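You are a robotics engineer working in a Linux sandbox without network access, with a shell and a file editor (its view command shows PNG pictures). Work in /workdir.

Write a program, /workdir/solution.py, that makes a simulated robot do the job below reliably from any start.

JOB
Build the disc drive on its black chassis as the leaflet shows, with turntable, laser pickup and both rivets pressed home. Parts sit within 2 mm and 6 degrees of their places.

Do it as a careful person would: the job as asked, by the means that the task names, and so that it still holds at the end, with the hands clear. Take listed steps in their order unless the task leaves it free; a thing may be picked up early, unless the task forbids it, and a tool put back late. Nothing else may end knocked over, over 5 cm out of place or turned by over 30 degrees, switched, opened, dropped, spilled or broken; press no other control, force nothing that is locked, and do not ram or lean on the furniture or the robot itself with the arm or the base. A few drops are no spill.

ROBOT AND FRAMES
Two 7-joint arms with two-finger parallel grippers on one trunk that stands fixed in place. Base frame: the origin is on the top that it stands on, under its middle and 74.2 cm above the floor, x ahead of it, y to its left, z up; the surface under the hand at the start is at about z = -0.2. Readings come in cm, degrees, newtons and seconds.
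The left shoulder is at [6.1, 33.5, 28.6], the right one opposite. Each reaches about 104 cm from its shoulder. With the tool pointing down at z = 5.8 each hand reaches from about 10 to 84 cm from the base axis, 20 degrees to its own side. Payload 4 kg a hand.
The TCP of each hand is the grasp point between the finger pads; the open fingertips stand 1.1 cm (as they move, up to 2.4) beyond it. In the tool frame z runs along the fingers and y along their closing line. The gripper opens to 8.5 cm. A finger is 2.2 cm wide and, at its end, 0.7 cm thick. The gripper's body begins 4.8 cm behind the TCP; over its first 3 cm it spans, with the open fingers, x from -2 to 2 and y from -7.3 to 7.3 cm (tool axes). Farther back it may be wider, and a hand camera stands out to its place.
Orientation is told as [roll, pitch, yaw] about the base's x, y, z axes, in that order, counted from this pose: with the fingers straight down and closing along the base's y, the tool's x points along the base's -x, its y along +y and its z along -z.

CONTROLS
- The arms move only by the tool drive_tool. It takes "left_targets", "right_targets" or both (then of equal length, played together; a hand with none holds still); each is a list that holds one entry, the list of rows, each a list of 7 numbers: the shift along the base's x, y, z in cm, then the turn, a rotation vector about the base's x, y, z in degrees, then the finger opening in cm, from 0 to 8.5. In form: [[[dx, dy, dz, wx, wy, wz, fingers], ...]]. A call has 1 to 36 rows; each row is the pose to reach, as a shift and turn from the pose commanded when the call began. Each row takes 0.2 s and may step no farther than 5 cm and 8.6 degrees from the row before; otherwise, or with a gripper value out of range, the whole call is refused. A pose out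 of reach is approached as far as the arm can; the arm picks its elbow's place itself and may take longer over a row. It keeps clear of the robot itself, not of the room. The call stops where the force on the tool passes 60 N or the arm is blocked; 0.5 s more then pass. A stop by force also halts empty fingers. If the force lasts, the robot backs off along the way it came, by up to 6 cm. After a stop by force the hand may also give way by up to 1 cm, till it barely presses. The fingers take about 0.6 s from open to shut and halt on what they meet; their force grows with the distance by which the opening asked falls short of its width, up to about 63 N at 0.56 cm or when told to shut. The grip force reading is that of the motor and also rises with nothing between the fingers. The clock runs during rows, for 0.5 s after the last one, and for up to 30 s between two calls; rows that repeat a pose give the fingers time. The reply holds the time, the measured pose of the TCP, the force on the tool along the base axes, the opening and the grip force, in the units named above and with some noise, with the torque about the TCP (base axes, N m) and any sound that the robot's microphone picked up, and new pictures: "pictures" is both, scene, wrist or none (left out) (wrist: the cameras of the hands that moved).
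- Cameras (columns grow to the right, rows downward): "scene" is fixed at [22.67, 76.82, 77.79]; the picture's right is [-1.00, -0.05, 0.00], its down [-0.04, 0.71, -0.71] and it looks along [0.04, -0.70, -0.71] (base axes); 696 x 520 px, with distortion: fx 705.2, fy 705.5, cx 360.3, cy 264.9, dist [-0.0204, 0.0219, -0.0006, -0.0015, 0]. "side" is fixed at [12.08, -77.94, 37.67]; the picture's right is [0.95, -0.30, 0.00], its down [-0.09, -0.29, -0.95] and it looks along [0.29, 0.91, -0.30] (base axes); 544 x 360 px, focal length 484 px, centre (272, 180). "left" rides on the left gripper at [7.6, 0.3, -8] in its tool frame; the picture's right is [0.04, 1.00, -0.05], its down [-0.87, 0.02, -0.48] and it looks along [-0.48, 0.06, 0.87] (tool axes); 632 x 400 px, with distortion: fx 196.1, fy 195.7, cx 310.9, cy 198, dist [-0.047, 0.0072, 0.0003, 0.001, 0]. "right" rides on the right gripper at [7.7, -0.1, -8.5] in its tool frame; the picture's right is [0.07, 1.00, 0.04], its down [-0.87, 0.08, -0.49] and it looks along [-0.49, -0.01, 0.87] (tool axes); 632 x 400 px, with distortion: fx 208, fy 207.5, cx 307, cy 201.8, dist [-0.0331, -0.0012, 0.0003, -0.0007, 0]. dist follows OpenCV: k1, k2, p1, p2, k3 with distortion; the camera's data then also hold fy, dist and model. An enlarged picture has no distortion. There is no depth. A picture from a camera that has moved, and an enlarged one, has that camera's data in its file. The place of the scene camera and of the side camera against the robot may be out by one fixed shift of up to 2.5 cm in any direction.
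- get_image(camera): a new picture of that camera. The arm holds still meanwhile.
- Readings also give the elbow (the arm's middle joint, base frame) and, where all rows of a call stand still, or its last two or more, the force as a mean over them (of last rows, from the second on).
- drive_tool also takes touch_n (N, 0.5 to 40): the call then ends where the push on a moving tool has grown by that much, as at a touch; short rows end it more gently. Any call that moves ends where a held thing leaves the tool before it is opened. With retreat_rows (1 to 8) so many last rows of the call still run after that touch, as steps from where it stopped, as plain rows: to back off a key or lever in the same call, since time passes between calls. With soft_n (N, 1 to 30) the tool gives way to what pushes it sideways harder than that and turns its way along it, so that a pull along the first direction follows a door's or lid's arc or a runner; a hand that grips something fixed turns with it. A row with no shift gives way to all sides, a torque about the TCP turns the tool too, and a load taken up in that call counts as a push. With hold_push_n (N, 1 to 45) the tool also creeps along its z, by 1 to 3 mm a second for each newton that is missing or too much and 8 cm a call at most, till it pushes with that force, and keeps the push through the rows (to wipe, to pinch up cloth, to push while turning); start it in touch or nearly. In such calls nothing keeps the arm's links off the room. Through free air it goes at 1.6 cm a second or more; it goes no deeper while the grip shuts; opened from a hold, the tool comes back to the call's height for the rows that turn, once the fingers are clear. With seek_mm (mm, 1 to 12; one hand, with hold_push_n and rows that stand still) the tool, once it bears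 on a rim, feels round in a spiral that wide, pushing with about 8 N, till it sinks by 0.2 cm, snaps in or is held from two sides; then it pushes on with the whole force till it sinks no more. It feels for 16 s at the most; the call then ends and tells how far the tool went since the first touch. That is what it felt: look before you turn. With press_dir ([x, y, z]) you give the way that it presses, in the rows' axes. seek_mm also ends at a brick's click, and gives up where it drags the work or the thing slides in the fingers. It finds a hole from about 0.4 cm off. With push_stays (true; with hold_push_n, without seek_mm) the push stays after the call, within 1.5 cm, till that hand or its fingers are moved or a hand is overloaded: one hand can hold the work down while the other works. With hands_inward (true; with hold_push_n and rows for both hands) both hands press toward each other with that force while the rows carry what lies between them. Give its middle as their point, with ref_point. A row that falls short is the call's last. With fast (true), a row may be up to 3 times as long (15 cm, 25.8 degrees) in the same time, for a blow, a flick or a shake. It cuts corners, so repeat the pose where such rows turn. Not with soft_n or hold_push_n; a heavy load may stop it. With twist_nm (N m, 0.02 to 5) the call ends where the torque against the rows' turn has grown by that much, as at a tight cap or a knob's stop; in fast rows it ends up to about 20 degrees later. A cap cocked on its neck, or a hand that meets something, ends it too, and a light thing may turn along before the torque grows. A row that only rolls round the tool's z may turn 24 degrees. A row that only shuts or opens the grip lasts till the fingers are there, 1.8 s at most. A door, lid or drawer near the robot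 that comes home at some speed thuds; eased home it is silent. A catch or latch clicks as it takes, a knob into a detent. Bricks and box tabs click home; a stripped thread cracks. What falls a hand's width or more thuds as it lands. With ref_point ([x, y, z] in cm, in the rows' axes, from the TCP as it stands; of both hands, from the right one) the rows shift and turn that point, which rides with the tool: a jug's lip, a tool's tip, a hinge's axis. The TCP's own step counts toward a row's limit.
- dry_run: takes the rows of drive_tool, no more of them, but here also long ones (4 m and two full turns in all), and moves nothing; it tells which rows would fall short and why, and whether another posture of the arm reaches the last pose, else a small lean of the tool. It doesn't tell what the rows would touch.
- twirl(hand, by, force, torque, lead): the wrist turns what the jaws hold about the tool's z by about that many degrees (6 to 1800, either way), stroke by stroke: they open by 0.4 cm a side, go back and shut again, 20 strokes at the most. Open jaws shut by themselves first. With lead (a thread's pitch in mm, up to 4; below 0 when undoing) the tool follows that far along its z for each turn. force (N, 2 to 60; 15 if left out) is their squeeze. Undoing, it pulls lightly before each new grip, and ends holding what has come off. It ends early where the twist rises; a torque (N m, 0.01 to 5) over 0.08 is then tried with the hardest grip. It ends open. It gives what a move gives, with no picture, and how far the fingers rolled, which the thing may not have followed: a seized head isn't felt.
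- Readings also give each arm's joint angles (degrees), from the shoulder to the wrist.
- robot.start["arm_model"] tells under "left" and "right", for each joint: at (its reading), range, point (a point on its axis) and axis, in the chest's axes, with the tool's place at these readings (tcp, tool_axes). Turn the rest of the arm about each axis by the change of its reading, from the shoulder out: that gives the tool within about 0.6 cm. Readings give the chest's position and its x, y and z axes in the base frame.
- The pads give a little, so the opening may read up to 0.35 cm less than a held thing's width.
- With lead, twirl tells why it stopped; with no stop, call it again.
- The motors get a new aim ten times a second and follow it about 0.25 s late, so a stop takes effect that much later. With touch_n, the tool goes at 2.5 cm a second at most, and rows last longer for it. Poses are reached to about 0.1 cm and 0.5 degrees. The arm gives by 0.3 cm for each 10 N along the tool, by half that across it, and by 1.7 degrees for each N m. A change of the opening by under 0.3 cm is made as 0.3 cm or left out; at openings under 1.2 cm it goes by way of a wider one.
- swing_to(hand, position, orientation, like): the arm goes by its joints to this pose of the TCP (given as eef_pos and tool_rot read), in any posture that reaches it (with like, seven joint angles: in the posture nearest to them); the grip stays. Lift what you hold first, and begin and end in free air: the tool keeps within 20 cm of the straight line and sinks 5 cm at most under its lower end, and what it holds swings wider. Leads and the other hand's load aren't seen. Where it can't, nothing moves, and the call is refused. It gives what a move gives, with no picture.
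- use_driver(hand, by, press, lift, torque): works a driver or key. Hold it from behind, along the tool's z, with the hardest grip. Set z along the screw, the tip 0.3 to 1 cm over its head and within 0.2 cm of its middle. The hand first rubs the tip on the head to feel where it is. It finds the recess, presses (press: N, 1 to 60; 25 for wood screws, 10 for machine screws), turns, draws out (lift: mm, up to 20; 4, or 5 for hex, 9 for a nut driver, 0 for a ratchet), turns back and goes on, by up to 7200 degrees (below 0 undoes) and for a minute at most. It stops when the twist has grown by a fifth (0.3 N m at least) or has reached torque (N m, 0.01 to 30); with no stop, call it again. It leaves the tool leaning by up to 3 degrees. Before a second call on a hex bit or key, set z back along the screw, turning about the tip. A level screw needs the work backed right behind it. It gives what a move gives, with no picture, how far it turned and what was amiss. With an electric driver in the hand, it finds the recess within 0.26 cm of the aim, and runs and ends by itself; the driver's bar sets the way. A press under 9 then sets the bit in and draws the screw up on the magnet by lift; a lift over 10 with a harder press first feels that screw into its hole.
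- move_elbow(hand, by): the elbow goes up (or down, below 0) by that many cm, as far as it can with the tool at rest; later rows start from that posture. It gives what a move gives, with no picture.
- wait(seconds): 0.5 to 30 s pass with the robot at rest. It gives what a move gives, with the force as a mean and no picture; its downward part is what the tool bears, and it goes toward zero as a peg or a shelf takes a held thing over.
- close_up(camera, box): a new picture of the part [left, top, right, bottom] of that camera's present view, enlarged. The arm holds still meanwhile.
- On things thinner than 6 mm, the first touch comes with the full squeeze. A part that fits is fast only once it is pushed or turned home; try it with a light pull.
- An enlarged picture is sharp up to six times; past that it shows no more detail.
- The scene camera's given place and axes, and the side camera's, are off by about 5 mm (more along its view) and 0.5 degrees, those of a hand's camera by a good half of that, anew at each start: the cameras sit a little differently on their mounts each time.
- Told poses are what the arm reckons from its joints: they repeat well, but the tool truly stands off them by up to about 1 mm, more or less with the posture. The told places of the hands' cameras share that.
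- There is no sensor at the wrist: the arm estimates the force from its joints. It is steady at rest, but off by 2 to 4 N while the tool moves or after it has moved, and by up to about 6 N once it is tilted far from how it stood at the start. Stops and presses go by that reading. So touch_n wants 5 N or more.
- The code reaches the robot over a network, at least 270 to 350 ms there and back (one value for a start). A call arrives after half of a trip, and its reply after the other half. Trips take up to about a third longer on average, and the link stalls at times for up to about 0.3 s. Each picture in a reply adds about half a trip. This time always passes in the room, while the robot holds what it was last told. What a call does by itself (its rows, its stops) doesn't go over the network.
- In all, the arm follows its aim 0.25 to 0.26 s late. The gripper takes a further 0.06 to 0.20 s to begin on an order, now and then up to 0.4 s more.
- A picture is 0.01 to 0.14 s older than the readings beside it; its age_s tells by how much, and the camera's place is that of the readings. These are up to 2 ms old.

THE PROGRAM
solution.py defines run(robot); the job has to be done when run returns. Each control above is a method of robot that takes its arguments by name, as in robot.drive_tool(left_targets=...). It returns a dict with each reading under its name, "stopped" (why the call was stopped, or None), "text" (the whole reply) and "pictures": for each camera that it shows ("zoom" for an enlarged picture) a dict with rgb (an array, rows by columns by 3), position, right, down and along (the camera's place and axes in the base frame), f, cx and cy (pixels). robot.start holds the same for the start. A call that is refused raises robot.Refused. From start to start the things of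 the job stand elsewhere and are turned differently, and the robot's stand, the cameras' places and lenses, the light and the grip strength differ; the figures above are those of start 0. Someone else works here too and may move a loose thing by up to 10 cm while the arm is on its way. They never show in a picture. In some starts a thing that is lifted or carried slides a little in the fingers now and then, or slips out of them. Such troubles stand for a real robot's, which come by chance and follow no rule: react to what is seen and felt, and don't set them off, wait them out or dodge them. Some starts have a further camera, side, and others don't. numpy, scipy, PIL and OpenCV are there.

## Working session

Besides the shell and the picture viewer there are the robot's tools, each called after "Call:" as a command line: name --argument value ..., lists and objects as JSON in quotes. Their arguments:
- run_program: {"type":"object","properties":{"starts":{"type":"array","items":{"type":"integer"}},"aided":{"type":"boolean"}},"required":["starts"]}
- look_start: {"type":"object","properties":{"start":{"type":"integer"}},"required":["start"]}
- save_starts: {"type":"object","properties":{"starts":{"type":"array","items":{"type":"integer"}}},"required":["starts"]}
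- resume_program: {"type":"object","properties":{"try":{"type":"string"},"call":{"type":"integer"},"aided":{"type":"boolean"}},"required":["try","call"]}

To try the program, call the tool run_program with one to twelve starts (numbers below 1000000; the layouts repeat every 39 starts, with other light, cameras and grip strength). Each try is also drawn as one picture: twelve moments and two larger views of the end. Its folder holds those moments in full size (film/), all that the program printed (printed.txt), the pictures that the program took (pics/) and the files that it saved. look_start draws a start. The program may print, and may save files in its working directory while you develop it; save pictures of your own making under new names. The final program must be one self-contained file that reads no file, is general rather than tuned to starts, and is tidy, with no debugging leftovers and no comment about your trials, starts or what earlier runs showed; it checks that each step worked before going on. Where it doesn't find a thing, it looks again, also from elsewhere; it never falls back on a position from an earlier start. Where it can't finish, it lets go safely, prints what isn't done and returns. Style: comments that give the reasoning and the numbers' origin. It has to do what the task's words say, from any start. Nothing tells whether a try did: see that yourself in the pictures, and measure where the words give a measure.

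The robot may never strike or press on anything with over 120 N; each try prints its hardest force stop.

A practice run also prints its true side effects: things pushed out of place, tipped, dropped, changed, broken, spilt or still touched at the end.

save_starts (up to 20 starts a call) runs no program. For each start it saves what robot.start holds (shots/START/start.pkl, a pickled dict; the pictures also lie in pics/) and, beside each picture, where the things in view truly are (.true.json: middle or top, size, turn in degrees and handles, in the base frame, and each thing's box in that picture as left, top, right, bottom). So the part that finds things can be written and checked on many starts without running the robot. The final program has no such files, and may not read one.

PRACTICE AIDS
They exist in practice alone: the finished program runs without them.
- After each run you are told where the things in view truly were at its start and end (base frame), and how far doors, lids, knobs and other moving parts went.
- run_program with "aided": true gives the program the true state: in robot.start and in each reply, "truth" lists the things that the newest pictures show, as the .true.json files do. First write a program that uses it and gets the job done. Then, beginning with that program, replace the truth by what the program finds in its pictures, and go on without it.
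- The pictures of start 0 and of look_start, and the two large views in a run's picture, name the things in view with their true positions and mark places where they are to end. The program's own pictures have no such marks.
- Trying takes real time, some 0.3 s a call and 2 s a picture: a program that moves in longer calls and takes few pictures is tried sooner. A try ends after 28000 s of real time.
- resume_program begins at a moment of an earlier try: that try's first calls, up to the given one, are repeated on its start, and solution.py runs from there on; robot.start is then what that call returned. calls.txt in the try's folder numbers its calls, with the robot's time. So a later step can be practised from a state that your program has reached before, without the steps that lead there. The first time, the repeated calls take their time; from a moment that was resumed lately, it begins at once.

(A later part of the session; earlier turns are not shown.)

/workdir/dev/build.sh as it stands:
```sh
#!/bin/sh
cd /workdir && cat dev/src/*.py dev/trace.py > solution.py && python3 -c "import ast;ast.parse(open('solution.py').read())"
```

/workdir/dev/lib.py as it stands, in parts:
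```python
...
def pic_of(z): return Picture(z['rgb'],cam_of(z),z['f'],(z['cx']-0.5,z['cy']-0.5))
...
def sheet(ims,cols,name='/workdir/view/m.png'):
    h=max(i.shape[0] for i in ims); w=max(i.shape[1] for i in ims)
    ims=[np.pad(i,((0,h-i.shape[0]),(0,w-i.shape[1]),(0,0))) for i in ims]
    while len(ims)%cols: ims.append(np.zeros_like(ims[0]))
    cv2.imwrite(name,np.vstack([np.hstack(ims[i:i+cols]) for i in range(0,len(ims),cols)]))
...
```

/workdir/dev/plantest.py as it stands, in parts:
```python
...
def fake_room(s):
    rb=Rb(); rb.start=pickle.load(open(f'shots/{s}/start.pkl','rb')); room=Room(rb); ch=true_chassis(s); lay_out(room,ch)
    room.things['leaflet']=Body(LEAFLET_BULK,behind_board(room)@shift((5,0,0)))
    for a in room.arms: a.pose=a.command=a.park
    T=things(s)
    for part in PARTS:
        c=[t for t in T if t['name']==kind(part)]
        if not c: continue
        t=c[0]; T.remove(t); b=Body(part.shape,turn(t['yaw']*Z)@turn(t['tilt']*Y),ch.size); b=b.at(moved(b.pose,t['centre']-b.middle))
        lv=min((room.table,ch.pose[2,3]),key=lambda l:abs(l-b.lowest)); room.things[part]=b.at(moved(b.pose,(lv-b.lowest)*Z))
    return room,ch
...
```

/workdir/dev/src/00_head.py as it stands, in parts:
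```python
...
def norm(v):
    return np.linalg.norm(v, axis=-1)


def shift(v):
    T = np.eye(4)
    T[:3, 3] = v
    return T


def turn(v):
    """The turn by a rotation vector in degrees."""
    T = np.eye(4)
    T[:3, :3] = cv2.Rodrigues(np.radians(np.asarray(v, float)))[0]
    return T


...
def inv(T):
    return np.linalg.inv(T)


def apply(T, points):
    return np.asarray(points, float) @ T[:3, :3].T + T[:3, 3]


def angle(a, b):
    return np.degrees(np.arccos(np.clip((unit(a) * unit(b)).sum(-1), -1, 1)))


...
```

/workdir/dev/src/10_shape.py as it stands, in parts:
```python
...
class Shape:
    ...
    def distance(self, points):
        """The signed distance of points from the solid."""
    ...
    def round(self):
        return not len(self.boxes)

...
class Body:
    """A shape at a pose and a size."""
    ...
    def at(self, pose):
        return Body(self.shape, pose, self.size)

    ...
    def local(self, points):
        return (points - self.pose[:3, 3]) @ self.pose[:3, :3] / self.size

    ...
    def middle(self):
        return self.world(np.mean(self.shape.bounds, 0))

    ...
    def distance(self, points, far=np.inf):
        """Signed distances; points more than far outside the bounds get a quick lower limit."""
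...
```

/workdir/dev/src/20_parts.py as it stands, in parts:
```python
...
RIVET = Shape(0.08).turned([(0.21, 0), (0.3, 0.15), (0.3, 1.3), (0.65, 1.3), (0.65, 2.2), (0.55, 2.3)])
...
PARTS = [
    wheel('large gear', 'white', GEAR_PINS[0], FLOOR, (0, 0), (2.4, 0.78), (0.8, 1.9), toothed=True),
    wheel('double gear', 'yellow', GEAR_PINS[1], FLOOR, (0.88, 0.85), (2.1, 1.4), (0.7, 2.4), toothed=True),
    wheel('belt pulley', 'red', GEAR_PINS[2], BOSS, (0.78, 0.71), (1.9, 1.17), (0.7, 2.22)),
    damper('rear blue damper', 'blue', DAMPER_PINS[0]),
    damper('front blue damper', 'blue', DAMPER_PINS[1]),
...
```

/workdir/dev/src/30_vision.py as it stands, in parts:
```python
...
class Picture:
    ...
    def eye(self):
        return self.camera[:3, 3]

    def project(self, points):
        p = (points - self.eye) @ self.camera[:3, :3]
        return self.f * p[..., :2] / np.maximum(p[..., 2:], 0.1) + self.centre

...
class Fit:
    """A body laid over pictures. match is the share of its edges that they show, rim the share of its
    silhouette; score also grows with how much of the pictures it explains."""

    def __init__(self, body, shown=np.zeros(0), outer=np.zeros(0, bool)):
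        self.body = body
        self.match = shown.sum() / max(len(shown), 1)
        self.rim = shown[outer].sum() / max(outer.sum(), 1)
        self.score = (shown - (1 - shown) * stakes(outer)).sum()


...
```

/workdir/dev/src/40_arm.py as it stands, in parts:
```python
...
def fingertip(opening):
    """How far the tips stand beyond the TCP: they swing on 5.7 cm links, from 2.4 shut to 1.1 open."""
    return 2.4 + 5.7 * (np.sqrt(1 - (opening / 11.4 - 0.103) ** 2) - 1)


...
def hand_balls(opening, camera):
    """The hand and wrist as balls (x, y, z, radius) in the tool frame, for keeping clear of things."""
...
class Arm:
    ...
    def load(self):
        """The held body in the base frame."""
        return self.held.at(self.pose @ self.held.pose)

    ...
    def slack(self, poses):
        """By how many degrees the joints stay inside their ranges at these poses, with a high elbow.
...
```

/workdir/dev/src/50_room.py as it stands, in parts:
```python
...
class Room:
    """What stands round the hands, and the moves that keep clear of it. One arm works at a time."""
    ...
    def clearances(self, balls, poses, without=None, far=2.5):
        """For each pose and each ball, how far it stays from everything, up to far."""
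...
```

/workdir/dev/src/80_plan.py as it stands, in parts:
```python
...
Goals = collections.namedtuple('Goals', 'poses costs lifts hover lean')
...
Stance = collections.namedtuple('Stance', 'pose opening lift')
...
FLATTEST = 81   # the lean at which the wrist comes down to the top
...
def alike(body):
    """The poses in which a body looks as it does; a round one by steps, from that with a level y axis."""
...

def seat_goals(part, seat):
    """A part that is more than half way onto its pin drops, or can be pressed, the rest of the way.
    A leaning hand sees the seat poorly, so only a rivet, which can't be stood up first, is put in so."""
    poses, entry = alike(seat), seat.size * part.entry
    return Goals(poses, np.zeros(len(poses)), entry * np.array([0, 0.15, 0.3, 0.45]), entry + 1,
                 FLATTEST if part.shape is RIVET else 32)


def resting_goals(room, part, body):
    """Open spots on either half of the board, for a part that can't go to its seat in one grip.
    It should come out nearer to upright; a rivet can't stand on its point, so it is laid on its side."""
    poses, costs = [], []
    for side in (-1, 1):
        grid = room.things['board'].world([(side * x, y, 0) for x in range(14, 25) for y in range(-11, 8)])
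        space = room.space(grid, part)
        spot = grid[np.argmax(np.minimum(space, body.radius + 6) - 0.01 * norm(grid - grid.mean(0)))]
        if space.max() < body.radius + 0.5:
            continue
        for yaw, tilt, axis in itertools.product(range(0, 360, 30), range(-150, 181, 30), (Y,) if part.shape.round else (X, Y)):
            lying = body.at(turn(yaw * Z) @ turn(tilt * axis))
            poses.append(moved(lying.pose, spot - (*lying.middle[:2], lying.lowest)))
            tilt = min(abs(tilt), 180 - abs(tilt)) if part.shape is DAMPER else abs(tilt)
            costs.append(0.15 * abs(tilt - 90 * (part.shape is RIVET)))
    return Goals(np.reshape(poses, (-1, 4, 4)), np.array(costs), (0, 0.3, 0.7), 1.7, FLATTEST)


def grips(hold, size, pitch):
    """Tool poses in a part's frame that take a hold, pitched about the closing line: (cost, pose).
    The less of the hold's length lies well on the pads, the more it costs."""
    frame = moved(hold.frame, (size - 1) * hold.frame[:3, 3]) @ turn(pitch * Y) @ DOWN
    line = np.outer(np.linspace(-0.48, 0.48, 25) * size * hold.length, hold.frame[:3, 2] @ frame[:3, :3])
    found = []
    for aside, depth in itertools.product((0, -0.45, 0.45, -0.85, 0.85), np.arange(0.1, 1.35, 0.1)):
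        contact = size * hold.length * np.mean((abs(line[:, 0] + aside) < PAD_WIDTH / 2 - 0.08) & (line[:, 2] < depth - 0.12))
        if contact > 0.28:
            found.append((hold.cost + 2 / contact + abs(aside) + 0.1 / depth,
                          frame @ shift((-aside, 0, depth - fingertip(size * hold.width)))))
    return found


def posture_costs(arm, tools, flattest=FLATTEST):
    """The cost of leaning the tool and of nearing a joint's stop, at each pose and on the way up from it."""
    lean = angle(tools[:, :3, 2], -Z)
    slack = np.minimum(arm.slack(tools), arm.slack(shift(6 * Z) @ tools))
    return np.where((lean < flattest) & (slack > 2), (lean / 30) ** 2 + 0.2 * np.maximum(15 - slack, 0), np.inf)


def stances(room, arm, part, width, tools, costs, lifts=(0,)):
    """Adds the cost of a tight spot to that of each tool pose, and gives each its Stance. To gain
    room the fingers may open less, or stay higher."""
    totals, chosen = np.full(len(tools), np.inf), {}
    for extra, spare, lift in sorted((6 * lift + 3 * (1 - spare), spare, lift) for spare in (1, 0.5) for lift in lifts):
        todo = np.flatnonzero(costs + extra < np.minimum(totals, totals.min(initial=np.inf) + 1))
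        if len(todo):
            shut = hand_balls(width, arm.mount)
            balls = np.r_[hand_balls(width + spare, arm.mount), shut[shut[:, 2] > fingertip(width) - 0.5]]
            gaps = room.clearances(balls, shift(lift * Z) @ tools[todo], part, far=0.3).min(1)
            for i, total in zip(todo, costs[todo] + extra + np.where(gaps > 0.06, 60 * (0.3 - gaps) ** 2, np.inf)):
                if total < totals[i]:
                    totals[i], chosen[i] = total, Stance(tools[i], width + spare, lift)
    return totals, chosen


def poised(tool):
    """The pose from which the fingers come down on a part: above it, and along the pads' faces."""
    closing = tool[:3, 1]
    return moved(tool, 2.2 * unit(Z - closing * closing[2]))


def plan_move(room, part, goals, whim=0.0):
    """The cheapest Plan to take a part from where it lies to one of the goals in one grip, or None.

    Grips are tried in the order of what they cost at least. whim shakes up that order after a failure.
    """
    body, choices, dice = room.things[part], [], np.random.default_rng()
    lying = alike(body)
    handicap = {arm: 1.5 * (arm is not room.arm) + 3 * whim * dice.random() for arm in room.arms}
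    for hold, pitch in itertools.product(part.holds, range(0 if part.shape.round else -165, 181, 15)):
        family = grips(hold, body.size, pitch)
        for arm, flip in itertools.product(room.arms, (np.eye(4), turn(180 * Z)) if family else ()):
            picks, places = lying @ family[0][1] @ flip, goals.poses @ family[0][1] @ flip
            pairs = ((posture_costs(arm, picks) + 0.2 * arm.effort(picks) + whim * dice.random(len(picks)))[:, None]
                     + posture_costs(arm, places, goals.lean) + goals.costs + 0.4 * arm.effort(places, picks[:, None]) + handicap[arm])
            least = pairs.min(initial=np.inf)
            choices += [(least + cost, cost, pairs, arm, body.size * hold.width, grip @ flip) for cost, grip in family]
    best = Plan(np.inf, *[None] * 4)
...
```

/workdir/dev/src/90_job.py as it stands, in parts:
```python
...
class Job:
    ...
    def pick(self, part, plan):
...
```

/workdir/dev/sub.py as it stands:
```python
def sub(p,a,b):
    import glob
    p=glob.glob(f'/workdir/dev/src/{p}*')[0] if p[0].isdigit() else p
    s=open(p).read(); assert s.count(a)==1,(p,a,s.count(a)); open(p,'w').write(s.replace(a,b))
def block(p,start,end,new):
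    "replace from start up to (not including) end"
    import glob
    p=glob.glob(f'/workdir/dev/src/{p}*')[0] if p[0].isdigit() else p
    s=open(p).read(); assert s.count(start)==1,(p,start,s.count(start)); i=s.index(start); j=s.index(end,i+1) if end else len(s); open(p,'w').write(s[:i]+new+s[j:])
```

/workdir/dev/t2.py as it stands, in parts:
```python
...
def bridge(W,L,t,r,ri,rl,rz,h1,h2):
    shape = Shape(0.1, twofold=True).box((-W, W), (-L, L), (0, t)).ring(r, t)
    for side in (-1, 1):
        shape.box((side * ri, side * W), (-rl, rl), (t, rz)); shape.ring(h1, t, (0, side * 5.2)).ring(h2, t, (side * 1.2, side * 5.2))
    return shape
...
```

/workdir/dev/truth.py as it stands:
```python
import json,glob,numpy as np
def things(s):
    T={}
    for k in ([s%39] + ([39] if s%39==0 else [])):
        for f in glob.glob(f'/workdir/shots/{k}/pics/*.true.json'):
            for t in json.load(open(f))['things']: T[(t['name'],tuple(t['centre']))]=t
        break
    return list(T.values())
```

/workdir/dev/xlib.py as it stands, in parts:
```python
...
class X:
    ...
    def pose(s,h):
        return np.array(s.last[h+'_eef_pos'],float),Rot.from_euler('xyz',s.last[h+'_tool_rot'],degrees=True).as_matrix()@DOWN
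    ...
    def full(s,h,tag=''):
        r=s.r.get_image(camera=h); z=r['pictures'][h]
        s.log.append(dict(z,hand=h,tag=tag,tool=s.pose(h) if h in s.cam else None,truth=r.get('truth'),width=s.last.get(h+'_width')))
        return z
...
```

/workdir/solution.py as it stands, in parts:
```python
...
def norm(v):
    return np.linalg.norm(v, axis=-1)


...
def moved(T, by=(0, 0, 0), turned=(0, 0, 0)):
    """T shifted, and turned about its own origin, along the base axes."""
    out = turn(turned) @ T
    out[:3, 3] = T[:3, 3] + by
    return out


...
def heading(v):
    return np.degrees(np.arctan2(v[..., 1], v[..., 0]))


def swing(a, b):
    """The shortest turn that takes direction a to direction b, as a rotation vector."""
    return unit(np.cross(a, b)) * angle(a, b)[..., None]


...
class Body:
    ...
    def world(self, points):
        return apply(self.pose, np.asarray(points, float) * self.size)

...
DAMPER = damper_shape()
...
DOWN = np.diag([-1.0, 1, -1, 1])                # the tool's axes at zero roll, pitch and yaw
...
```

```bash
cd /workdir && cat dev/lib.py | head -40; cat > /tmp/dbg1.py <<'E'
__name__='x'
exec(open('dev/plantest.py').read())
for s in map(int,sys.argv[1:]):
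    room,ch=fake_room(s)
    for part in PARTS[:-2]:
        room.things[part]=Body(part.shape,ch.pose@shift(np.multiply(part.seat,ch.size)),ch.size)
    for part in PARTS[-2:]:
        seat=Body(part.shape,ch.pose@shift(np.multiply(part.seat,ch.size)),ch.size)
        goals=seat_goals(part,seat)
        print(s,part.name,'size %.2f'%ch.size,seat.middle.round(1),'lies',room.things[part].middle.round(1) if part in room.things else None)
        for arm in room.arms:
          for hi,hold in enumerate(part.holds):
            out=[]
            for pitch in range(0,181,15):
                best=None
                for flip in (np.eye(4),turn(180*Z)):
                    for cost,grip in grips(hold,ch.size,pitch):
                        grip=grip@flip; width=ch.size*hold.width
                        balls=hand_balls(width+0.4,arm.mount)
                        if (seat.distance(apply(seat.pose@grip,balls[:,:3]))-balls[:,3]).min()<0.12: continue
                        c=posture_costs(arm,goals.poses@grip)
                        if not np.isfinite(c).any(): continue
                        t,p=stances(room,arm,part,width,goals.poses@grip,c,goals.lifts)
                        if p and (best is None or t.min()+cost<best[0]): best=(t.min()+cost,np.isfinite(c).sum(),p[t.argmin()].lift,arm.slack(p[t.argmin()].pose))
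                if best: out.append('%d:c%.0f n%d l%.1f s%.0f'%(pitch,*best))
            print('  ',arm.side,hi,' | '.join(out))
        room.things[part]=seat
E
OMP_NUM_THREADS=1 python3 /tmp/dbg1.py 1 3 11
```

```text
# dev loader: everything from src + helpers
import glob,pickle,sys,os,time,json
for _f in sorted(glob.glob('/workdir/dev/src/*.py')): exec(compile(open(_f).read(),_f,'exec'))
np.set_printoptions(precision=2,suppress=True,linewidth=170)
sys.path.insert(0,'/workdir/dev')
from truth import things
def cam_of(z):
    T=np.eye(4); U,_,V=np.linalg.svd(np.c_[z['right'],z['down'],z['along']]); T[:3,:3]=U@V; T[:3,3]=z['position']; return T
def pic_of(z): return Picture(z['rgb'],cam_of(z),z['f'],(z['cx']-0.5,z['cy']-0.5))
def draw(p,bodies,k=1,label='',crop=None):
    im=cv2.resize(np.ascontiguousarray(p.rgb[...,::-1]),None,fx=k,fy=k,interpolation=cv2.INTER_CUBIC); allp=[]
    for i,b in enumerate(bodies):
        px=p.outline(b)[1]; px=(px+.5)*k-.5; allp.append(px)
        for u in np.rint(px).astype(int): im[u[1],u[0]]=[(255,0,255),(0,0,255),(255,255,0),(0,255,255)][i%4]
    if crop is not None and len(allp) and len(allp[0]):
        a=np.concatenate(allp); lo=np.maximum(a.min(0)-crop,0).astype(int); hi=(a.max(0)+crop).astype(int); im=im[lo[1]:hi[1],lo[0]:hi[0]].copy()
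    cv2.putText(im,label,(2,11),0,0.4,(255,0,255),1); return im
def sheet(ims,cols,name='/workdir/view/m.png'):
    h=max(i.shape[0] for i in ims); w=max(i.shape[1] for i in ims)
    ims=[np.pad(i,((0,h-i.shape[0]),(0,w-i.shape[1]),(0,0))) for i in ims]
    while len(ims)%cols: ims.append(np.zeros_like(ims[0]))
    cv2.imwrite(name,np.vstack([np.hstack(ims[i:i+cols]) for i in range(0,len(ims),cols)]))
def tri(ps,us):
    A=np.zeros((3,3));b=np.zeros(3)
    for p,u in zip(ps,us):
        d=unit(p.rays(u)); M=np.eye(3)-np.outer(d,d); A+=M; b+=M@p.eye
    return np.linalg.solve(A,b)
if os.path.exists('/workdir/view/m.png'): os.remove('/workdir/view/m.png')
def load(run):
    L=pickle.load(open(sorted(glob.glob(f'/workdir/runs/{run}*/log.pkl'),key=len)[0],'rb')); P=[]
    for z in L:
        p=Picture(cv2.imdecode(z['png'],1),z['pose']@z['mount'],z['f'],z['centre'],[Body(hand_shape(z['width']),z['pose'])]); p.z=z; p.tag=z['tag']; P.append(p)
    return P
RUNS=sorted(os.path.basename(os.path.dirname(f)) for f in glob.glob('/workdir/runs/00[89]*/log.pkl'))
def start_of(run): return int(run.split('start')[1])
def true_chassis(s):
    t=[t for t in things(s) if t['name']=='drive chassis'][0]
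    return Body(CHASSIS,shift([*t['centre'][:2],t['foot_top_z'][0]])@turn(t['yaw']*Z),t['size'][0]/22.4)
def calibrated(r):
    c=pickle.load(open('/workdir/dev/cal.pkl','rb'))[r]; P=load(r); ch=Body(CHASSIS,c['pose'],c['size'])
1 rear rivet size 0.95 [38.8 -9.4  5.2] lies [ 16.3 -20.5  -0.3]
   right 0 0:c5 n22 l0.2 s25 | 15:c6 n21 l0.2 s23 | 30:c7 n16 l0.2 s16 | 45:c8 n20 l0.2 s26 | 60:c10 n14 l0.2 s23 | 75:c14 n5 l0.2 s6
   right 1 
   left 0 0:c5 n22 l0.2 s26 | 15:c6 n21 l0.2 s26 | 30:c7 n19 l0.2 s19 | 45:c8 n13 l0.2 s16 | 60:c10 n10 l0.2 s27
   left 1 
1 front rivet size 0.95 [29.  -8.8  5.2] lies [37.2 16.7  0.5]
   right 0 0:c5 n22 l0.2 s18 | 15:c6 n17 l0.2 s19 | 30:c7 n18 l0.2 s29 | 45:c8 n18 l0.2 s29 | 60:c10 n18 l0.2 s25 | 75:c15 n1 l0.2 s2
   right 1 
   left 0 0:c5 n22 l0.2 s30 | 15:c6 n21 l0.2 s31 | 30:c7 n18 l0.2 s18 | 45:c8 n15 l0.2 s30 | 60:c10 n12 l0.2 s24 | 75:c15 n6 l0.4 s3
   left 1 
3 rear rivet size 1.00 [34.6  3.4  6.4] lies [19.1 16.5  1.3]
   right 0 0:c4 n22 l0.0 s31 | 15:c6 n21 l0.2 s24 | 30:c7 n18 l0.2 s16 | 45:c8 n17 l0.2 s18 | 60:c9 n13 l0.2 s16
   right 1 
   left 0 0:c4 n22 l0.0 s17 | 15:c6 n21 l0.2 s25 | 30:c7 n18 l0.2 s15 | 45:c8 n19 l0.2 s22 | 60:c9 n14 l0.2 s29 | 75:c14 n5 l0.2 s5
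   left 1 
3 front rivet size 1.00 [24.2  3.8  6.4] lies [ 10.9 -17.7   0.4]
   right 0 0:c4 n22 l0.0 s26 | 15:c6 n23 l0.2 s30 | 30:c7 n17 l0.2 s17 | 45:c8 n20 l0.2 s17 | 60:c9 n13 l0.2 s17 | 75:c14 n6 l0.2 s5
   right 1 
   left 0 0:c5 n22 l0.2 s19 | 15:c6 n19 l0.2 s19 | 30:c7 n19 l0.2 s30 | 45:c8 n18 l0.2 s26 | 60:c9 n18 l0.2 s17
   left 1 
11 rear rivet size 1.01 [39.5  6.6  5.9] lies [32.1 23.1  0.9]
   right 0 0:c4 n22 l0.0 s27 | 15:c6 n21 l0.2 s30 | 30:c6 n19 l0.2 s21 | 45:c8 n14 l0.2 s15 | 60:c9 n10 l0.2 s28 | 75:c19 n6 l0.6 s4
   right 1 
   left 0 0:c4 n22 l0.0 s18 | 15:c6 n21 l0.2 s24 | 30:c6 n17 l0.2 s15 | 45:c8 n19 l0.2 s24 | 60:c9 n13 l0.2 s31 | 75:c14 n5 l0.2 s6
   left 1 
11 front rivet size 1.01 [29.1  6.   5.9] lies [21.3 19.6  0.9]
   right 0 0:c4 n22 l0.0 s30 | 15:c6 n21 l0.2 s27 | 30:c6 n18 l0.2 s21 | 45:c8 n18 l0.2 s26 | 60:c9 n12 l0.2 s24 | 75:c14 n6 l0.2 s6
   right 1 
   left 0 0:c4 n22 l0.0 s20 | 15:c6 n18 l0.2 s20 | 30:c6 n20 l0.2 s30 | 45:c8 n18 l0.2 s23 | 60:c9 n16 l0.2 s21 | 75:c14 n4 l0.2 s3
   left 1 
```

```bash
cd /workdir && python3 - <<'E'
exec(open('dev/sub.py').read())
block('80','def seat_goals','def resting_goals','''def seat_goals(part, seat):
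    """A part that is half way onto its pin drops, or can be pressed, the rest of the way.
    A leaning hand sees the seat poorly, so only a rivet, which can't be stood up first, is put in so."""
    poses, entry, leaning = alike(seat), seat.size * part.entry, part.shape is RIVET
    return Goals(poses, np.zeros(len(poses)), entry * 0.14 * np.arange(4 + leaning), entry + 1, FLATTEST if leaning else 32)


''')
sub('80',"range(0 if part.shape.round else -165, 181, 15)","range(0, 181, 10) if part.shape.round else range(-165, 181, 15)")
E
(OMP_NUM_THREADS=1 python3 dev/plantest.py rivet $(seq 0 2 38) > /tmp/a.txt &  OMP_NUM_THREADS=1 python3 dev/plantest.py rivet $(seq 1 2 38) > /tmp/b.txt; wait); sort -n /tmp/a.txt /tmp/b.txt
```

```text
Still running in the background as job /tmp/bash_jobs.1000/9b3eb4eea930 (pid 5750).
```

```bash
sort -n /tmp/a.txt /tmp/b.txt
```

```text
0 [33.7  4.3] rive l c23 l20/70 s8 | rive l c20 l33/60 s3 19s
1 [33.9 -9.1] rive Sl Sl Sl Sl FAILED | rive r c23 l60/30 s4 25s
2 [ 35.8 -17.4] rive Sr Sr Sr r c22 l10/80 s3 | rive l c22 l10/80 s3 35s
3 [29.4  3.6] rive Sr l c26 l20/70 s6 | rive Sl Sl Sl Sl FAILED 45s
4 [32.5 -0.3] rive l c25 l10/80 s4 | rive r c19 l60/30 s15 13s
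5 [30.5 -3.1] rive r c18 l70/20 s28 | rive Sr Sr Sr l c21 l10/80 s2 39s
6 [ 35.3 -15.5] rive r c22 l10/80 s4 | rive N r c24 l20/70 s19 48s
7 [36.2  2.3] rive r c22 l20/70 s6 | rive Sr l c23 l20/70 s29 34s
8 [35.7 -1.7] rive Sl r c22 l20/70 s9 | rive Sr r c24 l20/70 s3 38s
9 [35.9 -1.3] rive r c23 l10/80 s9 | rive Sl Sl Sl Sl FAILED 38s
10 [ 37.2 -14.7] rive r c20 l70/20 s27 | rive N NONE at [-14.29 -16.23   0.1 ] 62s
11 [34.3  6.3] rive r c25 l20/70 s7 | rive Sr Sr Sr Sr FAILED 37s
12 [35.8 -3.3] rive N r c23 l10/80 s7 | rive Sr r c20 l70/20 s12 62s
14 [31.6 -4.9] rive r c22 l20/70 s6 | rive l c21 l10/80 s3 27s
15 [35.8 -0.5] rive l c19 l20/70 s19 | rive r c27 l20/70 s3 20s
16 [33.3  0.2] rive Sr r c23 l20/70 s10 | rive Sr l c20 l10/80 s2 36s
17 [ 33.7 -10.2] rive Sr r c21 l10/80 s6 | rive l c22 l10/80 s3 24s
18 [36.2 -1.9] rive Sr r c23 l10/80 s9 | rive r c27 l50/40 s8 20s
20 [34.8  3.8] rive l c25 l10/80 s8 | rive Sl l c25 l20/70 s3 33s
21 [35.9 -2.7] rive r c22 l20/70 s9 | rive r c22 l20/70 s2 13s
22 [35.8 -7.1] rive r c24 l10/80 s7 | rive r c21 l10/80 s3 10s
23 [ 30.  -16.9] rive Sr Sr Sr Sr FAILED | rive l c24 l10/80 s8 42s
24 [33.4 -4. ] rive Sr Sr Sr Sr FAILED | rive r c20 l60/30 s14 57s
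25 [31.1  3.3] rive r c22 l36/70 s8 | rive l c24 l20/70 s2 22s
26 [ 35.8 -17.5] rive r c24 l10/80 s3 | rive l c25 l10/80 s3 13s
27 [35.4 -1.3] rive r c21 l10/80 s9 | rive Sr Sr Sr Sr FAILED 45s
28 [36.3 -1.5] rive Sl l c23 l20/70 s12 | rive l c21 l10/80 s3 19s
29 [ 35.8 -15.5] rive r c19 l10/80 s4 | rive NONE at [ 16.33 -17.02  -0.25] 34s
30 [34.5  3.6] rive r c26 l20/70 s12 | rive Sr Sr Sr Sr FAILED 38s
31 [ 35.1 -14.7] rive r c21 l10/80 s4 | rive l c25 l20/70 s8 19s
32 [ 37.2 -26.4] rive r c17 l20/70 s3 | rive l c27 l10/80 s3 15s
33 [ 35.6 -14.2] rive Sr l c23 l60/30 s14 | rive l c23 l10/80 s2 21s
34 [ 36.2 -24.9] rive r c22 l10/80 s3 | rive l c26 l20/70 s4 16s
35 [34.9 -5. ] rive Sr r c24 l10/80 s7 | rive Sr r c30 l20/70 s4 42s
36 [ 31.4 -13.4] rive r c19 l10/80 s3 | rive l c24 l10/80 s5 18s
37 [ 36.6 -12.2] rive r c18 l10/80 s6 | rive Sr r c23 l30/60 s19 21s
```

```bash
cd /workdir && cat > /tmp/dbg2.py <<'E'
__name__='x'
exec(open('dev/plantest.py').read())
s=int(sys.argv[1]); k=int(sys.argv[2])
room,ch=fake_room(s)
for part in PARTS[:12+k]:
    room.things[part]=Body(part.shape,ch.pose@shift(np.multiply(part.seat,ch.size)),ch.size)
part=PARTS[12+k]; seat=Body(part.shape,ch.pose@shift(np.multiply(part.seat,ch.size)),ch.size)
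b=room.things[part]
p=plan_move(room,part,resting_goals(room,part,b))
b=b.at(p.place.pose@inv(p.pick.pose)@b.pose); room.things[part]=b; room.arm=p.arm
print(b.middle,ch.local(b.middle),b.axis,b.lowest-ch.pose[2,3],ch.size)
_st=stances
def stances(room,arm,part,width,tools,costs,lifts=(0,)):
    r=_st(room,arm,part,width,tools,costs,lifts)
    if len(lifts)>1: print('  place',arm.side,round(angle(tools[0,:3,2],-Z)),np.isfinite(costs).sum(),r[0].min().round(1))
    return r
_ro=Room.route
def ro(self,*a):
    r=_ro(self,*a); print('  route',r is not None); return r
Room.route=ro
print(plan_move(room,part,seat_goals(part,seat)))
E
OMP_NUM_THREADS=1 python3 /tmp/dbg2.py 1 0 | uniq -c | head -60
```

```text
      1 [ 30.76 -26.91   0.51] [19.   -2.    0.65] [-0.87 -0.5   0.  ] -0.0011667915180146593 0.9464285714285715
      6   place left 80 9 inf
      2   place left 80 4 inf
      3   place left 80 9 inf
      2   place left 80 4 inf
      2   place left 80 9 inf
      7   place left 80 4 inf
      4   place left 80 9 inf
      4   place left 80 4 inf
      1 None
```

```bash
cd /workdir && cat >> /tmp/dbg2.py <<'E'
hold=part.holds[0]; lying=alike(b); goals=seat_goals(part,seat)
for pitch in range(20,91,10):
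    fam=grips(hold,b.size,pitch)
    for arm in room.arms:
        for f,flip in enumerate((np.eye(4),turn(180*Z))):
            picks=lying@fam[0][1]@flip; pc=posture_costs(arm,picks); lean=angle(picks[:,:3,2],-Z); i=lean.argmin()
            cl=[room.clearances(hand_balls(1.3*b.size+.5,arm.mount),(lying[i]@g@flip)[None],part,far=.3).min() for c,g in fam]
            print(pitch,arm.side,f,len(fam),'lean %.0f'%lean[i],'slack %.0f'%arm.slack(picks[i]),'n',np.isfinite(pc).sum(),'clear %.2f'%max(cl),'place',np.isfinite(posture_costs(arm,goals.poses@fam[0][1]@flip)).sum())
E
OMP_NUM_THREADS=1 python3 /tmp/dbg2.py 1 0 | grep -v '^  '
```

```text
[ 30.76 -26.91   0.51] [19.   -2.    0.65] [-0.87 -0.5   0.  ] -0.0011667915180146593 0.9464285714285715
None
20 right 0 65 lean 70 slack -9 n 0 clear -4.55 place 17
20 right 1 65 lean 70 slack -9 n 0 clear -3.81 place 21
20 left 0 65 lean 70 slack -3 n 2 clear -5.25 place 21
20 left 1 65 lean 70 slack -3 n 0 clear -3.81 place 23
30 right 0 65 lean 60 slack -20 n 1 clear -3.85 place 16
30 right 1 65 lean 60 slack -20 n 1 clear -3.85 place 20
30 left 0 65 lean 60 slack -3 n 4 clear -3.91 place 19
30 left 1 65 lean 60 slack -3 n 3 clear -3.85 place 22
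40 right 0 64 lean 50 slack -35 n 2 clear -6.85 place 14
40 right 1 64 lean 50 slack -35 n 2 clear -6.85 place 20
40 left 0 64 lean 50 slack 1 n 5 clear -6.85 place 14
40 left 1 64 lean 50 slack 1 n 3 clear -6.85 place 14
50 right 0 64 lean 40 slack -35 n 3 clear -7.54 place 12
50 right 1 64 lean 40 slack -35 n 3 clear -7.54 place 19
50 left 0 64 lean 40 slack 7 n 6 clear -7.54 place 11
50 left 1 64 lean 40 slack 7 n 4 clear -7.54 place 12
60 right 0 64 lean 30 slack -35 n 4 clear -4.44 place 9
60 right 1 64 lean 30 slack -35 n 4 clear -4.44 place 14
60 left 0 64 lean 30 slack 11 n 6 clear -4.44 place 8
60 left 1 64 lean 30 slack 11 n 5 clear -4.44 place 10
70 right 0 64 lean 20 slack -23 n 5 clear -0.34 place 6
70 right 1 64 lean 20 slack -23 n 5 clear -0.34 place 12
70 left 0 64 lean 20 slack 13 n 4 clear -0.34 place 6
70 left 1 64 lean 20 slack 13 n 3 clear -0.34 place 9
80 right 0 64 lean 10 slack -22 n 6 clear 0.30 place 6
80 right 1 64 lean 10 slack -22 n 6 clear 0.30 place 12
80 left 0 64 lean 10 slack 15 n 3 clear 0.30 place 4
80 left 1 64 lean 10 slack 15 n 2 clear 0.30 place 9
90 right 0 60 lean 0 slack -1 n 9 clear 0.30 place 0
90 right 1 60 lean 0 slack -1 n 9 clear 0.30 place 0
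90 left 0 60 lean 0 slack 16 n 2 clear 0.30 place 0
90 left 1 60 lean 0 slack 16 n 2 clear 0.30 place 0
```

```bash
cd /workdir && cat > /tmp/dbg3.py <<'E'
__name__='x'
exec(open('dev/plantest.py').read())
ims=[]
for s,nm in (10,'rivet'),(29,'rivet'),(24,'pickup'),(6,'rivet'),(12,'rivet'):
    room,ch=fake_room(s)
    for part in PARTS:
        if nm in part.name and part in room.things:
            b=room.things[part]; print(s,part.name,'size %.2f'%ch.size,ch.local(b.middle),ch.pose[:3,:3].T@b.axis,b.middle,'edge',-15.8*ch.size)
            if ch.local(b.middle)[1]>-8: continue
            st=pickle.load(open(f'shots/{s}/start.pkl','rb'))
            z=st['pictures']['scene']; p=pic_of(z); u=np.rint(p.project(b.middle)).astype(int)
            im=z['rgb'][max(u[1]-25,0):u[1]+25,max(u[0]-30,0):u[0]+30,::-1]; im=cv2.resize(im,None,fx=5,fy=5,interpolation=cv2.INTER_CUBIC); cv2.putText(im,str(s),(2,12),0,.5,(255,0,255)); ims.append(im)
sheet(ims,4)
E
OMP_NUM_THREADS=1 python3 /tmp/dbg3.py
```

```text
10 rear rivet size 0.99 [-22.83 -15.37   0.65] [0.52 0.86 0.  ] [20.8   7.1   1.34] edge -15.658928571428573
10 front rivet size 0.99 [-12.27 -16.33   0.1 ] [-0.78 -0.5  -0.37] [20.4 -3.4  0.8] edge -15.658928571428573
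29 rear rivet size 1.00 [-26.18   7.17   0.65] [ 0.99 -0.12  0.  ] [43.   10.8   1.35] edge -15.870535714285717
29 front rivet size 1.00 [ 16.33 -17.02  -0.25] [0.45 0.89 0.  ] [ 18.7  -31.9    0.45] edge -15.870535714285717
24 laser pickup size 0.92 [ -0.74 -16.36   0.24] [0.27 0.31 0.91] [18.4  -2.    0.62] edge -14.600892857142858
6 rear rivet size 1.00 [ -0.48 -12.57   0.65] [0.57 0.82 0.  ] [ 22.8  -14.8    1.25] edge -15.729464285714288
6 front rivet size 1.00 [ -4.54 -10.23   0.65] [-0.8 -0.6  0. ] [ 25.2  -10.8    1.25] edge -15.729464285714288
12 rear rivet size 0.98 [ -5.99 -10.22   0.65] [-0.79  0.62  0.  ] [25.2   1.5   0.64] edge -15.517857142857144
12 front rivet size 0.98 [-27.87  -9.97   0.65] [-0.07 -1.    0.  ] [23.2  22.9   0.64] edge -15.517857142857144
```

View /workdir/view/m.png

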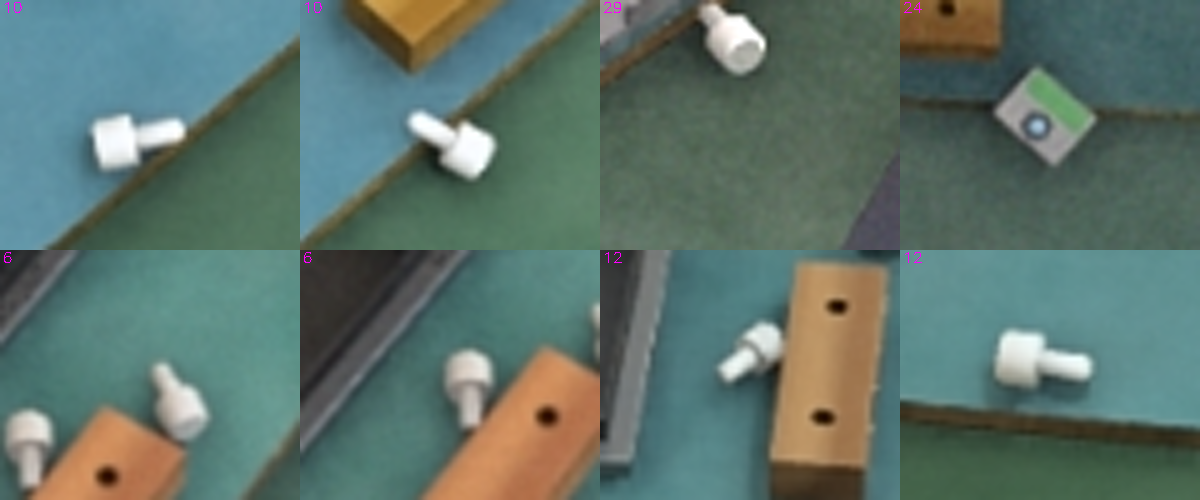

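```bash
cd /workdir && python3 - <<'E'
exec(open('dev/sub.py').read())
block('80','def resting_goals','def grips','''def awkwardness(room, body):
    """What it would cost the arms to come at a resting body, leaning by up to 25 degrees toward its top."""
    tool = shift(body.middle + 4 * Z) @ turn((heading(body.axis) + 180) * Z) @ DOWN
    tool = moved(tool, turned=swing(Z, Z + 0.47 * body.axis))[None]
    return sum(min(posture_costs(arm, tool)[0], 5) + 5 * (room.clearances(hand_balls(0, arm.mount), tool).min() < 0)
               for arm in room.arms)


def resting_goals(room, part, body):
    """Open spots on either half of the board, for a part that can't go to its seat in one grip.
    It should come out nearer to upright; a rivet can't stand on its point, so it is laid on its side."""
    poses, costs = [], []
    for side in (-1, 1):
        grid = room.things['board'].world([(side * x, y, 0) for x in range(14, 25) for y in range(-11, 8)])
        space = room.space(grid, part)
        spot = grid[np.argmax(np.minimum(space, body.radius + 6) - 0.01 * norm(grid - grid.mean(0)))]
        if space.max() < body.radius + 0.5:
            continue
        for yaw, tilt, axis in itertools.product(range(0, 360, 30), range(-150, 181, 30), (Y,) if part.shape.round else (X, Y)):
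            lying = body.at(turn(yaw * Z) @ turn(tilt * axis))
            poses.append(moved(lying.pose, spot - (*lying.middle[:2], lying.lowest)))
            tilt = min(abs(tilt), 180 - abs(tilt)) if part.shape is DAMPER else abs(tilt)
            if part.shape is RIVET:
                costs.append(awkwardness(room, body.at(poses[-1])) if tilt == 90 else 10 + 0.15 * abs(tilt - 90))
            else:
                costs.append(0.15 * tilt)
    return Goals(np.reshape(poses, (-1, 4, 4)), np.array(costs), (0, 0.3, 0.7), 1.7, FLATTEST)


''')
E
(OMP_NUM_THREADS=1 python3 dev/plantest.py rivet 1 3 9 11 2 > /tmp/a.txt &  OMP_NUM_THREADS=1 python3 dev/plantest.py rivet 23 24 27 30 5 > /tmp/b.txt; wait); sort -n /tmp/a.txt /tmp/b.txt; sh dev/build.sh; python3 -c "import ast;ast.parse(open('solution.py').read())"
```

```text
1 [33.9 -9.1] rive Sl r c23 l10/80 s5 | rive r c22 l60/30 s4 22s
2 [ 35.8 -17.4] rive Sr Sr r c20 l10/80 s3 | rive l c22 l10/80 s3 33s
3 [29.4  3.6] rive Sr r c23 l60/30 s20 | rive Sl l c25 l50/40 s30 47s
5 [30.5 -3.1] rive r c18 l70/20 s28 | rive Sl l c21 l10/80 s2 28s
9 [35.9 -1.3] rive r c23 l10/80 s9 | rive Sl r c27 l20/70 s3 30s
11 [34.3  6.3] rive r c25 l20/70 s7 | rive Sr r c20 l60/30 s24 22s
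23 [ 30.  -16.9] rive Sr Sr Sr Sr FAILED | rive l c24 l10/80 s8 44s
24 [33.4 -4. ] rive Sr r c20 l60/30 s24 | rive r c20 l60/30 s14 30s
27 [35.4 -1.3] rive r c21 l10/80 s9 | rive Sr r c24 l50/40 s9 34s
30 [34.5  3.6] rive r c26 l20/70 s12 | rive Sr r c22 l50/40 s18 31s
```

```bash
cd /workdir && OMP_NUM_THREADS=1 python3 /tmp/dbg2.py 23 0 | sed 's/ [0-9]* inf/ inf/' | uniq -c | head -70;  sed -i 's/range(0,181,15)/range(20,91,10)/' /tmp/dbg1.py;  OMP_NUM_THREADS=1 python3 /tmp/dbg1.py 23
```

```text
      1 [30.    1.18  1.21] [-19.    -2.     0.65] [ 1. -0.  0.] -0.001166791518014576 0.9464285714285715
      2   place right 50 inf
      1   place right 70 inf
      2   place left 50 inf
      2   place right 60 inf
      1   place left 70 inf
      1   place right 50 inf
      1   place right 60 inf
      1   place right 80 inf
      1   place right 70 inf
      2   place left 60 inf
      1   place right 80 inf
      1   place left 50 inf
      1   place right 70 inf
      1   place right 80 inf
      1   place left 70 inf
      1   place left 50 inf
      1   place right 70 inf
      1   place left 50 inf
      1   place right 80 inf
      1   place right 50 inf
      1   place left 60 inf
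      1   place right 50 inf
      2   place right 80 inf
      1   place left 70 inf
      1   place left 80 inf
      2   place left 60 inf
      1   place left 80 inf
      1   place left 70 inf
      1   place left 80 inf
      1   place left 70 inf
      1   place left 80 inf
      1   place right 50 inf
      1   place left 60 inf
      1   place left 80 inf
      1   place left 70 inf
      2   place left 80 inf
      1   place left 50 inf
      2   place right 60 inf
      1   place left 80 inf
      1   place right 50 inf
      1   place left 50 inf
      1   place right 80 inf
      1   place left 70 inf
      1   place right 80 inf
      1   place left 80 inf
      1   place right 80 inf
      1   place left 70 inf
      1   place right 80 inf
      1   place left 80 inf
      1   place right 80 inf
      2   place right 60 inf
      2   place left 80 inf
      4   place right 80 inf
      1   place right 50 inf
      2   place right 80 inf
      1   place right 70 inf
      1   place right 60 inf
      1   place right 70 inf
      2   place left 80 inf
      1   place left 50 inf
      1   place left 80 inf
      1   place left 60 inf
      1   place left 50 inf
      2   place left 80 inf
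      1   place right 50 inf
      1   place right 70 inf
      1   place left 70 inf
      1   place left 60 inf
      2   place left 80 inf
23 rear rivet size 0.95 [ 34.9 -17.4   5.9] lies [21.9 -1.2  1.2]
   right 0 20:c6 n17 l0.2 s18 | 30:c7 n18 l0.2 s30 | 40:c8 n17 l0.2 s29 | 50:c9 n17 l0.2 s18 | 60:c10 n18 l0.2 s29 | 70:c13 n14 l0.5 s22
   right 1 
   left 0 20:c6 n22 l0.2 s23 | 30:c7 n17 l0.2 s19 | 40:c8 n13 l0.2 s18 | 50:c9 n12 l0.2 s18 | 60:c10 n10 l0.2 s16 | 70:c14 n8 l0.2 s2
   left 1 
23 front rivet size 0.95 [ 25.1 -16.4   5.9] lies [33.8 11.7  0.4]
   right 0 20:c6 n15 l0.2 s21 | 30:c7 n15 l0.2 s21 | 40:c8 n15 l0.2 s25 | 50:c9 n16 l0.2 s24 | 60:c10 n17 l0.2 s31 | 70:c13 n17 l0.5 s27 | 80:c16 n1 l0.3 s7
   right 1 
   left 0 20:c6 n21 l0.2 s26 | 30:c7 n19 l0.2 s22 | 40:c8 n16 l0.2 s18 | 50:c9 n13 l0.2 s23 | 60:c10 n10 l0.2 s20 | 70:c12 n10 l0.3 s22 | 80:c15 n5 l0.3 s7
   left 1 
```

```bash
cd /workdir && python3 - <<'E'
exec(open('dev/sub.py').read())
sub('80',"range(0, 181, 10) if part.shape.round else range(-165, 181, 15)","pitches")
sub('80',"    for hold, pitch in itertools.product(part.holds, pitches):","""    # Few grips fit both between a lying rivet and the board and between its head and the bridge.
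    pitches = range(0, 181, 6) if part.shape is RIVET else range(0 if part.shape.round else -165, 181, 15)
    for hold, pitch in itertools.product(part.holds, pitches):""")
sub('80',"itertools.product((0, -0.45, 0.45, -0.85, 0.85), np.arange(0.1, 1.35, 0.1))","itertools.product(np.linspace(-0.84, 0.84, 9), np.arange(0.1, 1.35, 0.1))")
E
OMP_NUM_THREADS=1 python3 -m cProfile -s cumtime dev/plantest.py rivet 23 | head -30 | cut -c1-150
```

```text
23 [ 30.  -16.9] rive r c26 l24/66 s31 | rive l c26 l12/78 s2 50s
         23550299 function calls (23534026 primitive calls) in 50.987 seconds

   Ordered by: cumulative time

   ncalls  tottime  percall  cumtime  percall filename:lineno(function)
    522/1    0.005    0.000   50.992   50.992 {built-in method builtins.exec}
        1    0.011    0.011   50.992   50.992 plantest.py:1(<module>)
        2    0.275    0.138   50.445   25.223 80_plan.py:105(plan_move)
    22273    6.788    0.000   42.852    0.002 50_room.py:21(clearances)
     9030    0.739    0.000   42.708    0.005 80_plan.py:83(stances)
   198138    2.699    0.000   27.061    0.000 10_shape.py:162(distance)
   157187    6.177    0.000   20.107    0.000 10_shape.py:92(distance)
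  2695634   19.446    0.000   19.446    0.000 {method 'reduce' of 'numpy.ufunc' objects}
   943387    0.615    0.000   13.715    0.000 00_head.py:28(norm)
   984047    3.497    0.000   13.187    0.000 _linalg.py:2623(norm)
   669731    0.239    0.000    8.667    0.000 {method 'max' of 'numpy.ndarray' objects}
   669731    0.139    0.000    8.428    0.000 _methods.py:41(_amax)
        8    0.011    0.001    5.047    0.631 50_room.py:40(route)
     2751    0.002    0.000    4.901    0.002 {built-in method builtins.all}
     8437    0.029    0.000    4.900    0.001 50_room.py:63(<genexpr>)
      946    0.031    0.000    4.871    0.005 50_room.py:47(clear)
    51366    0.921    0.000    2.135    0.000 40_arm.py:35(hand_balls)
   378134    0.135    0.000    1.589    0.000 {method 'min' of 'numpy.ndarray' objects}
   378134    0.075    0.000    1.455    0.000 _methods.py:45(_amin)
       71    0.003    0.000    1.289    0.018 __init__.py:1(<module>)
      946    0.079    0.000    1.135    0.001 40_arm.py:153(steps)
   198138    1.111    0.000    1.111    0.000 10_shape.py:140(local)
   189536    0.068    0.000    1.055    0.000 _stride_tricks_impl.py:367(broadcast_to)
   621381    0.242    0.000    1.046    0.000 {method 'any' of 'numpy.ndarray' objects}
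```

```bash
cd /workdir && sed -n 85,170p dev/src/10_shape.py
```

```text
        dd, od = (d[..., :2] ** 2).sum(2), (off * d[..., :2]).sum(2)
        root = np.sqrt(np.maximum(od ** 2 - dd * ((off ** 2).sum(2) - (c[:, 2:4].min(1) + grow) ** 2), 0))
        a, b = (c[:, 4] - grow - p[..., 2]) / d[..., 2], (c[:, 5] + grow - p[..., 2]) / d[..., 2]
        enter = np.maximum((-od - root) / dd, np.minimum(a, b))
        leave = np.minimum((-od + root) / dd, np.maximum(a, b))
        return hidden | (np.maximum(enter, 0) < np.minimum(leave, 1)).any(1)

    def distance(self, points):
        """The signed distance of points from the solid."""
        p, b, c = points[:, None], self.boxes, self.cones
        best = np.full(len(points), np.inf)
        for out in (np.maximum(b[:, :3] - p, p - b[:, 3:]),
                    np.stack([norm(p[..., :2] - c[:, :2]) - c[:, 2:4].max(1),
                              np.maximum(c[:, 4] - p[..., 2], p[..., 2] - c[:, 5])], 2)):
            each = norm(np.maximum(out, 0)) + np.minimum(out.max(2), 0)
            best = np.minimum(best, each.min(1, initial=np.inf))
        return best

    @property
    def round(self):
        return not len(self.boxes)

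    def pieces(self):
        """The corners of each convex piece."""
        return ([np.array(list(itertools.product(*zip(box[:3], box[3:])))) for box in self.boxes]
                + [np.c_[(x, y) + np.r_[r0 * circle(32), r1 * circle(32)], np.repeat((z0, z1), 32)]
                   for x, y, r0, r1, z0, z1 in self.cones])

    def bounds(self):
        corners = np.concatenate(self.pieces)
        return corners.min(0), corners.max(0)

    def radius(self):
        return float(norm(self.points - np.mean(self.bounds, 0)).max() + self.spacing)


class Body:
    """A shape at a pose and a size."""

    def __init__(self, shape, pose, size=1.0):
        self.shape, self.pose, self.size = shape, pose, size

    def at(self, pose):
        return Body(self.shape, pose, self.size)

    def scaled(self, factor, eye):
        """A larger or smaller body that looks just the same from eye."""
        return Body(self.shape, moved(self.pose, (factor - 1) * (self.pose[:3, 3] - eye)), self.size * factor)

    def world(self, points):
        return apply(self.pose, np.asarray(points, float) * self.size)

    def local(self, points):
        return (points - self.pose[:3, 3]) @ self.pose[:3, :3] / self.size

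    def middle(self):
        return self.world(np.mean(self.shape.bounds, 0))

    @property
    def radius(self):
        return self.size * self.shape.radius

    @property
    def axis(self):
        return self.pose[:3, 2]

    @property
    def lowest(self):
        return self.world(self.shape.points)[:, 2].min()

    def hides(self, points, eye, grow=-0.02):
        return self.shape.hides(self.local(points), self.local(eye), grow)

    def distance(self, points, far=np.inf):
        """Signed distances; points more than far outside the bounds get a quick lower limit."""
        p = self.local(points)
        low, high = self.shape.bounds
        out = np.maximum(low - p, p - high).max(-1) * self.size
        near = out < far
        if near.any():
            out[near] = self.shape.distance(p[near]) * self.size
        return out
```

```bash
cd /workdir && python3 - <<'E'
exec(open('dev/sub.py').read())
sub('00',"    return np.linalg.norm(v, axis=-1)\n","    return np.sqrt(np.einsum('...i,...i', v, v))\n")
block('10','''        p, b, c = points[:, None], self.boxes, self.cones
        best = np.full(len(points), np.inf)''','''    @property
    def round''','''        p, b, c = points.T[:, None], self.boxes.T[..., None], self.cones.T[..., None]
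        best = np.full(len(points), np.inf)
        for out in (np.maximum(b[:3] - p, p - b[3:]),
                    np.array([np.hypot(*(p[:2] - c[:2])) - c[2:4].max(0), np.maximum(c[4] - p[2], p[2] - c[5])])):
            each = np.sqrt((np.maximum(out, 0) ** 2).sum(0)) + np.minimum(out.max(0), 0)
            best = np.minimum(best, each.min(0, initial=np.inf))
        return best

''')
sub('10',"np.maximum(low - p, p - high).max(-1) * self.size","functools.reduce(np.maximum, np.maximum(low - p, p - high).T) * self.size")
sub('10',"p, b, c = points.T[:, None],","p, b, c = points.T.copy()[:, None],")
block('80','def stances','def poised','''def stances(room, arm, part, width, tools, costs, lifts=(0,)):
    """Adds the cost of a tight spot to that of each tool pose, and gives each its Stance. To gain
    room the fingers may open less, or stay higher."""
    shut = hand_balls(width, arm.mount)

    def tightness(todo, spare, lift):
        balls = np.r_[hand_balls(width + spare, arm.mount), shut[shut[:, 2] > fingertip(width) - 0.5]]
        gaps = room.clearances(balls, shift(lift * Z) @ tools[todo], part, far=0.3).min(1)
        return np.where(gaps > 0.06, 60 * (0.3 - gaps) ** 2, np.inf)

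    totals, chosen = np.full(len(tools), np.inf), {}
    free = np.flatnonzero(costs < np.inf)
    free = free[tightness(free, 0.5, max(lifts)) < np.inf]
    for extra, spare, lift in sorted((6 * lift + 3 * (1 - spare), spare, lift) for spare in (1, 0.5) for lift in lifts):
        todo = free[costs[free] + extra < np.minimum(totals[free], totals.min(initial=np.inf) + 1)]
        if len(todo):
            for i, total in zip(todo, costs[todo] + extra + tightness(todo, spare, lift)):
                if total < totals[i]:
                    totals[i], chosen[i] = total, Stance(tools[i], width + spare, lift)
    return totals, chosen


''')
E
OMP_NUM_THREADS=1 python3 -m cProfile -s tottime dev/plantest.py rivet 23 | head -18 | cut -c1-150
```

```text
23 [ 30.  -16.9] rive r c26 l24/66 s31 | rive l c26 l12/78 s2 16s
         10387369 function calls (10371097 primitive calls) in 16.620 seconds

   Ordered by: internal time

   ncalls  tottime  percall  cumtime  percall filename:lineno(function)
    10615    2.999    0.000   10.997    0.001 50_room.py:21(clearances)
    71428    2.261    0.000    3.433    0.000 10_shape.py:92(distance)
   238666    1.603    0.000    1.603    0.000 {built-in method numpy._core._multiarray_umath.c_einsum}
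    90513    1.145    0.000    5.415    0.000 10_shape.py:161(distance)
   927385    1.123    0.000    1.123    0.000 {method 'reduce' of 'numpy.ufunc' objects}
   238666    0.635    0.000    2.413    0.000 00_head.py:28(norm)
   295417    0.599    0.000    0.599    0.000 {built-in method numpy.array}
    90513    0.479    0.000    0.479    0.000 10_shape.py:139(local)
    27360    0.441    0.000    1.056    0.000 40_arm.py:35(hand_balls)
    79894    0.387    0.000    0.387    0.000 {Rodrigues}
    81911    0.268    0.000    0.412    0.000 _stride_tricks_impl.py:340(_broadcast_to)
        2    0.242    0.121   16.115    8.058 80_plan.py:111(plan_move)
```

```bash
cd /workdir && sh dev/build.sh
```

```text
(no output)
```

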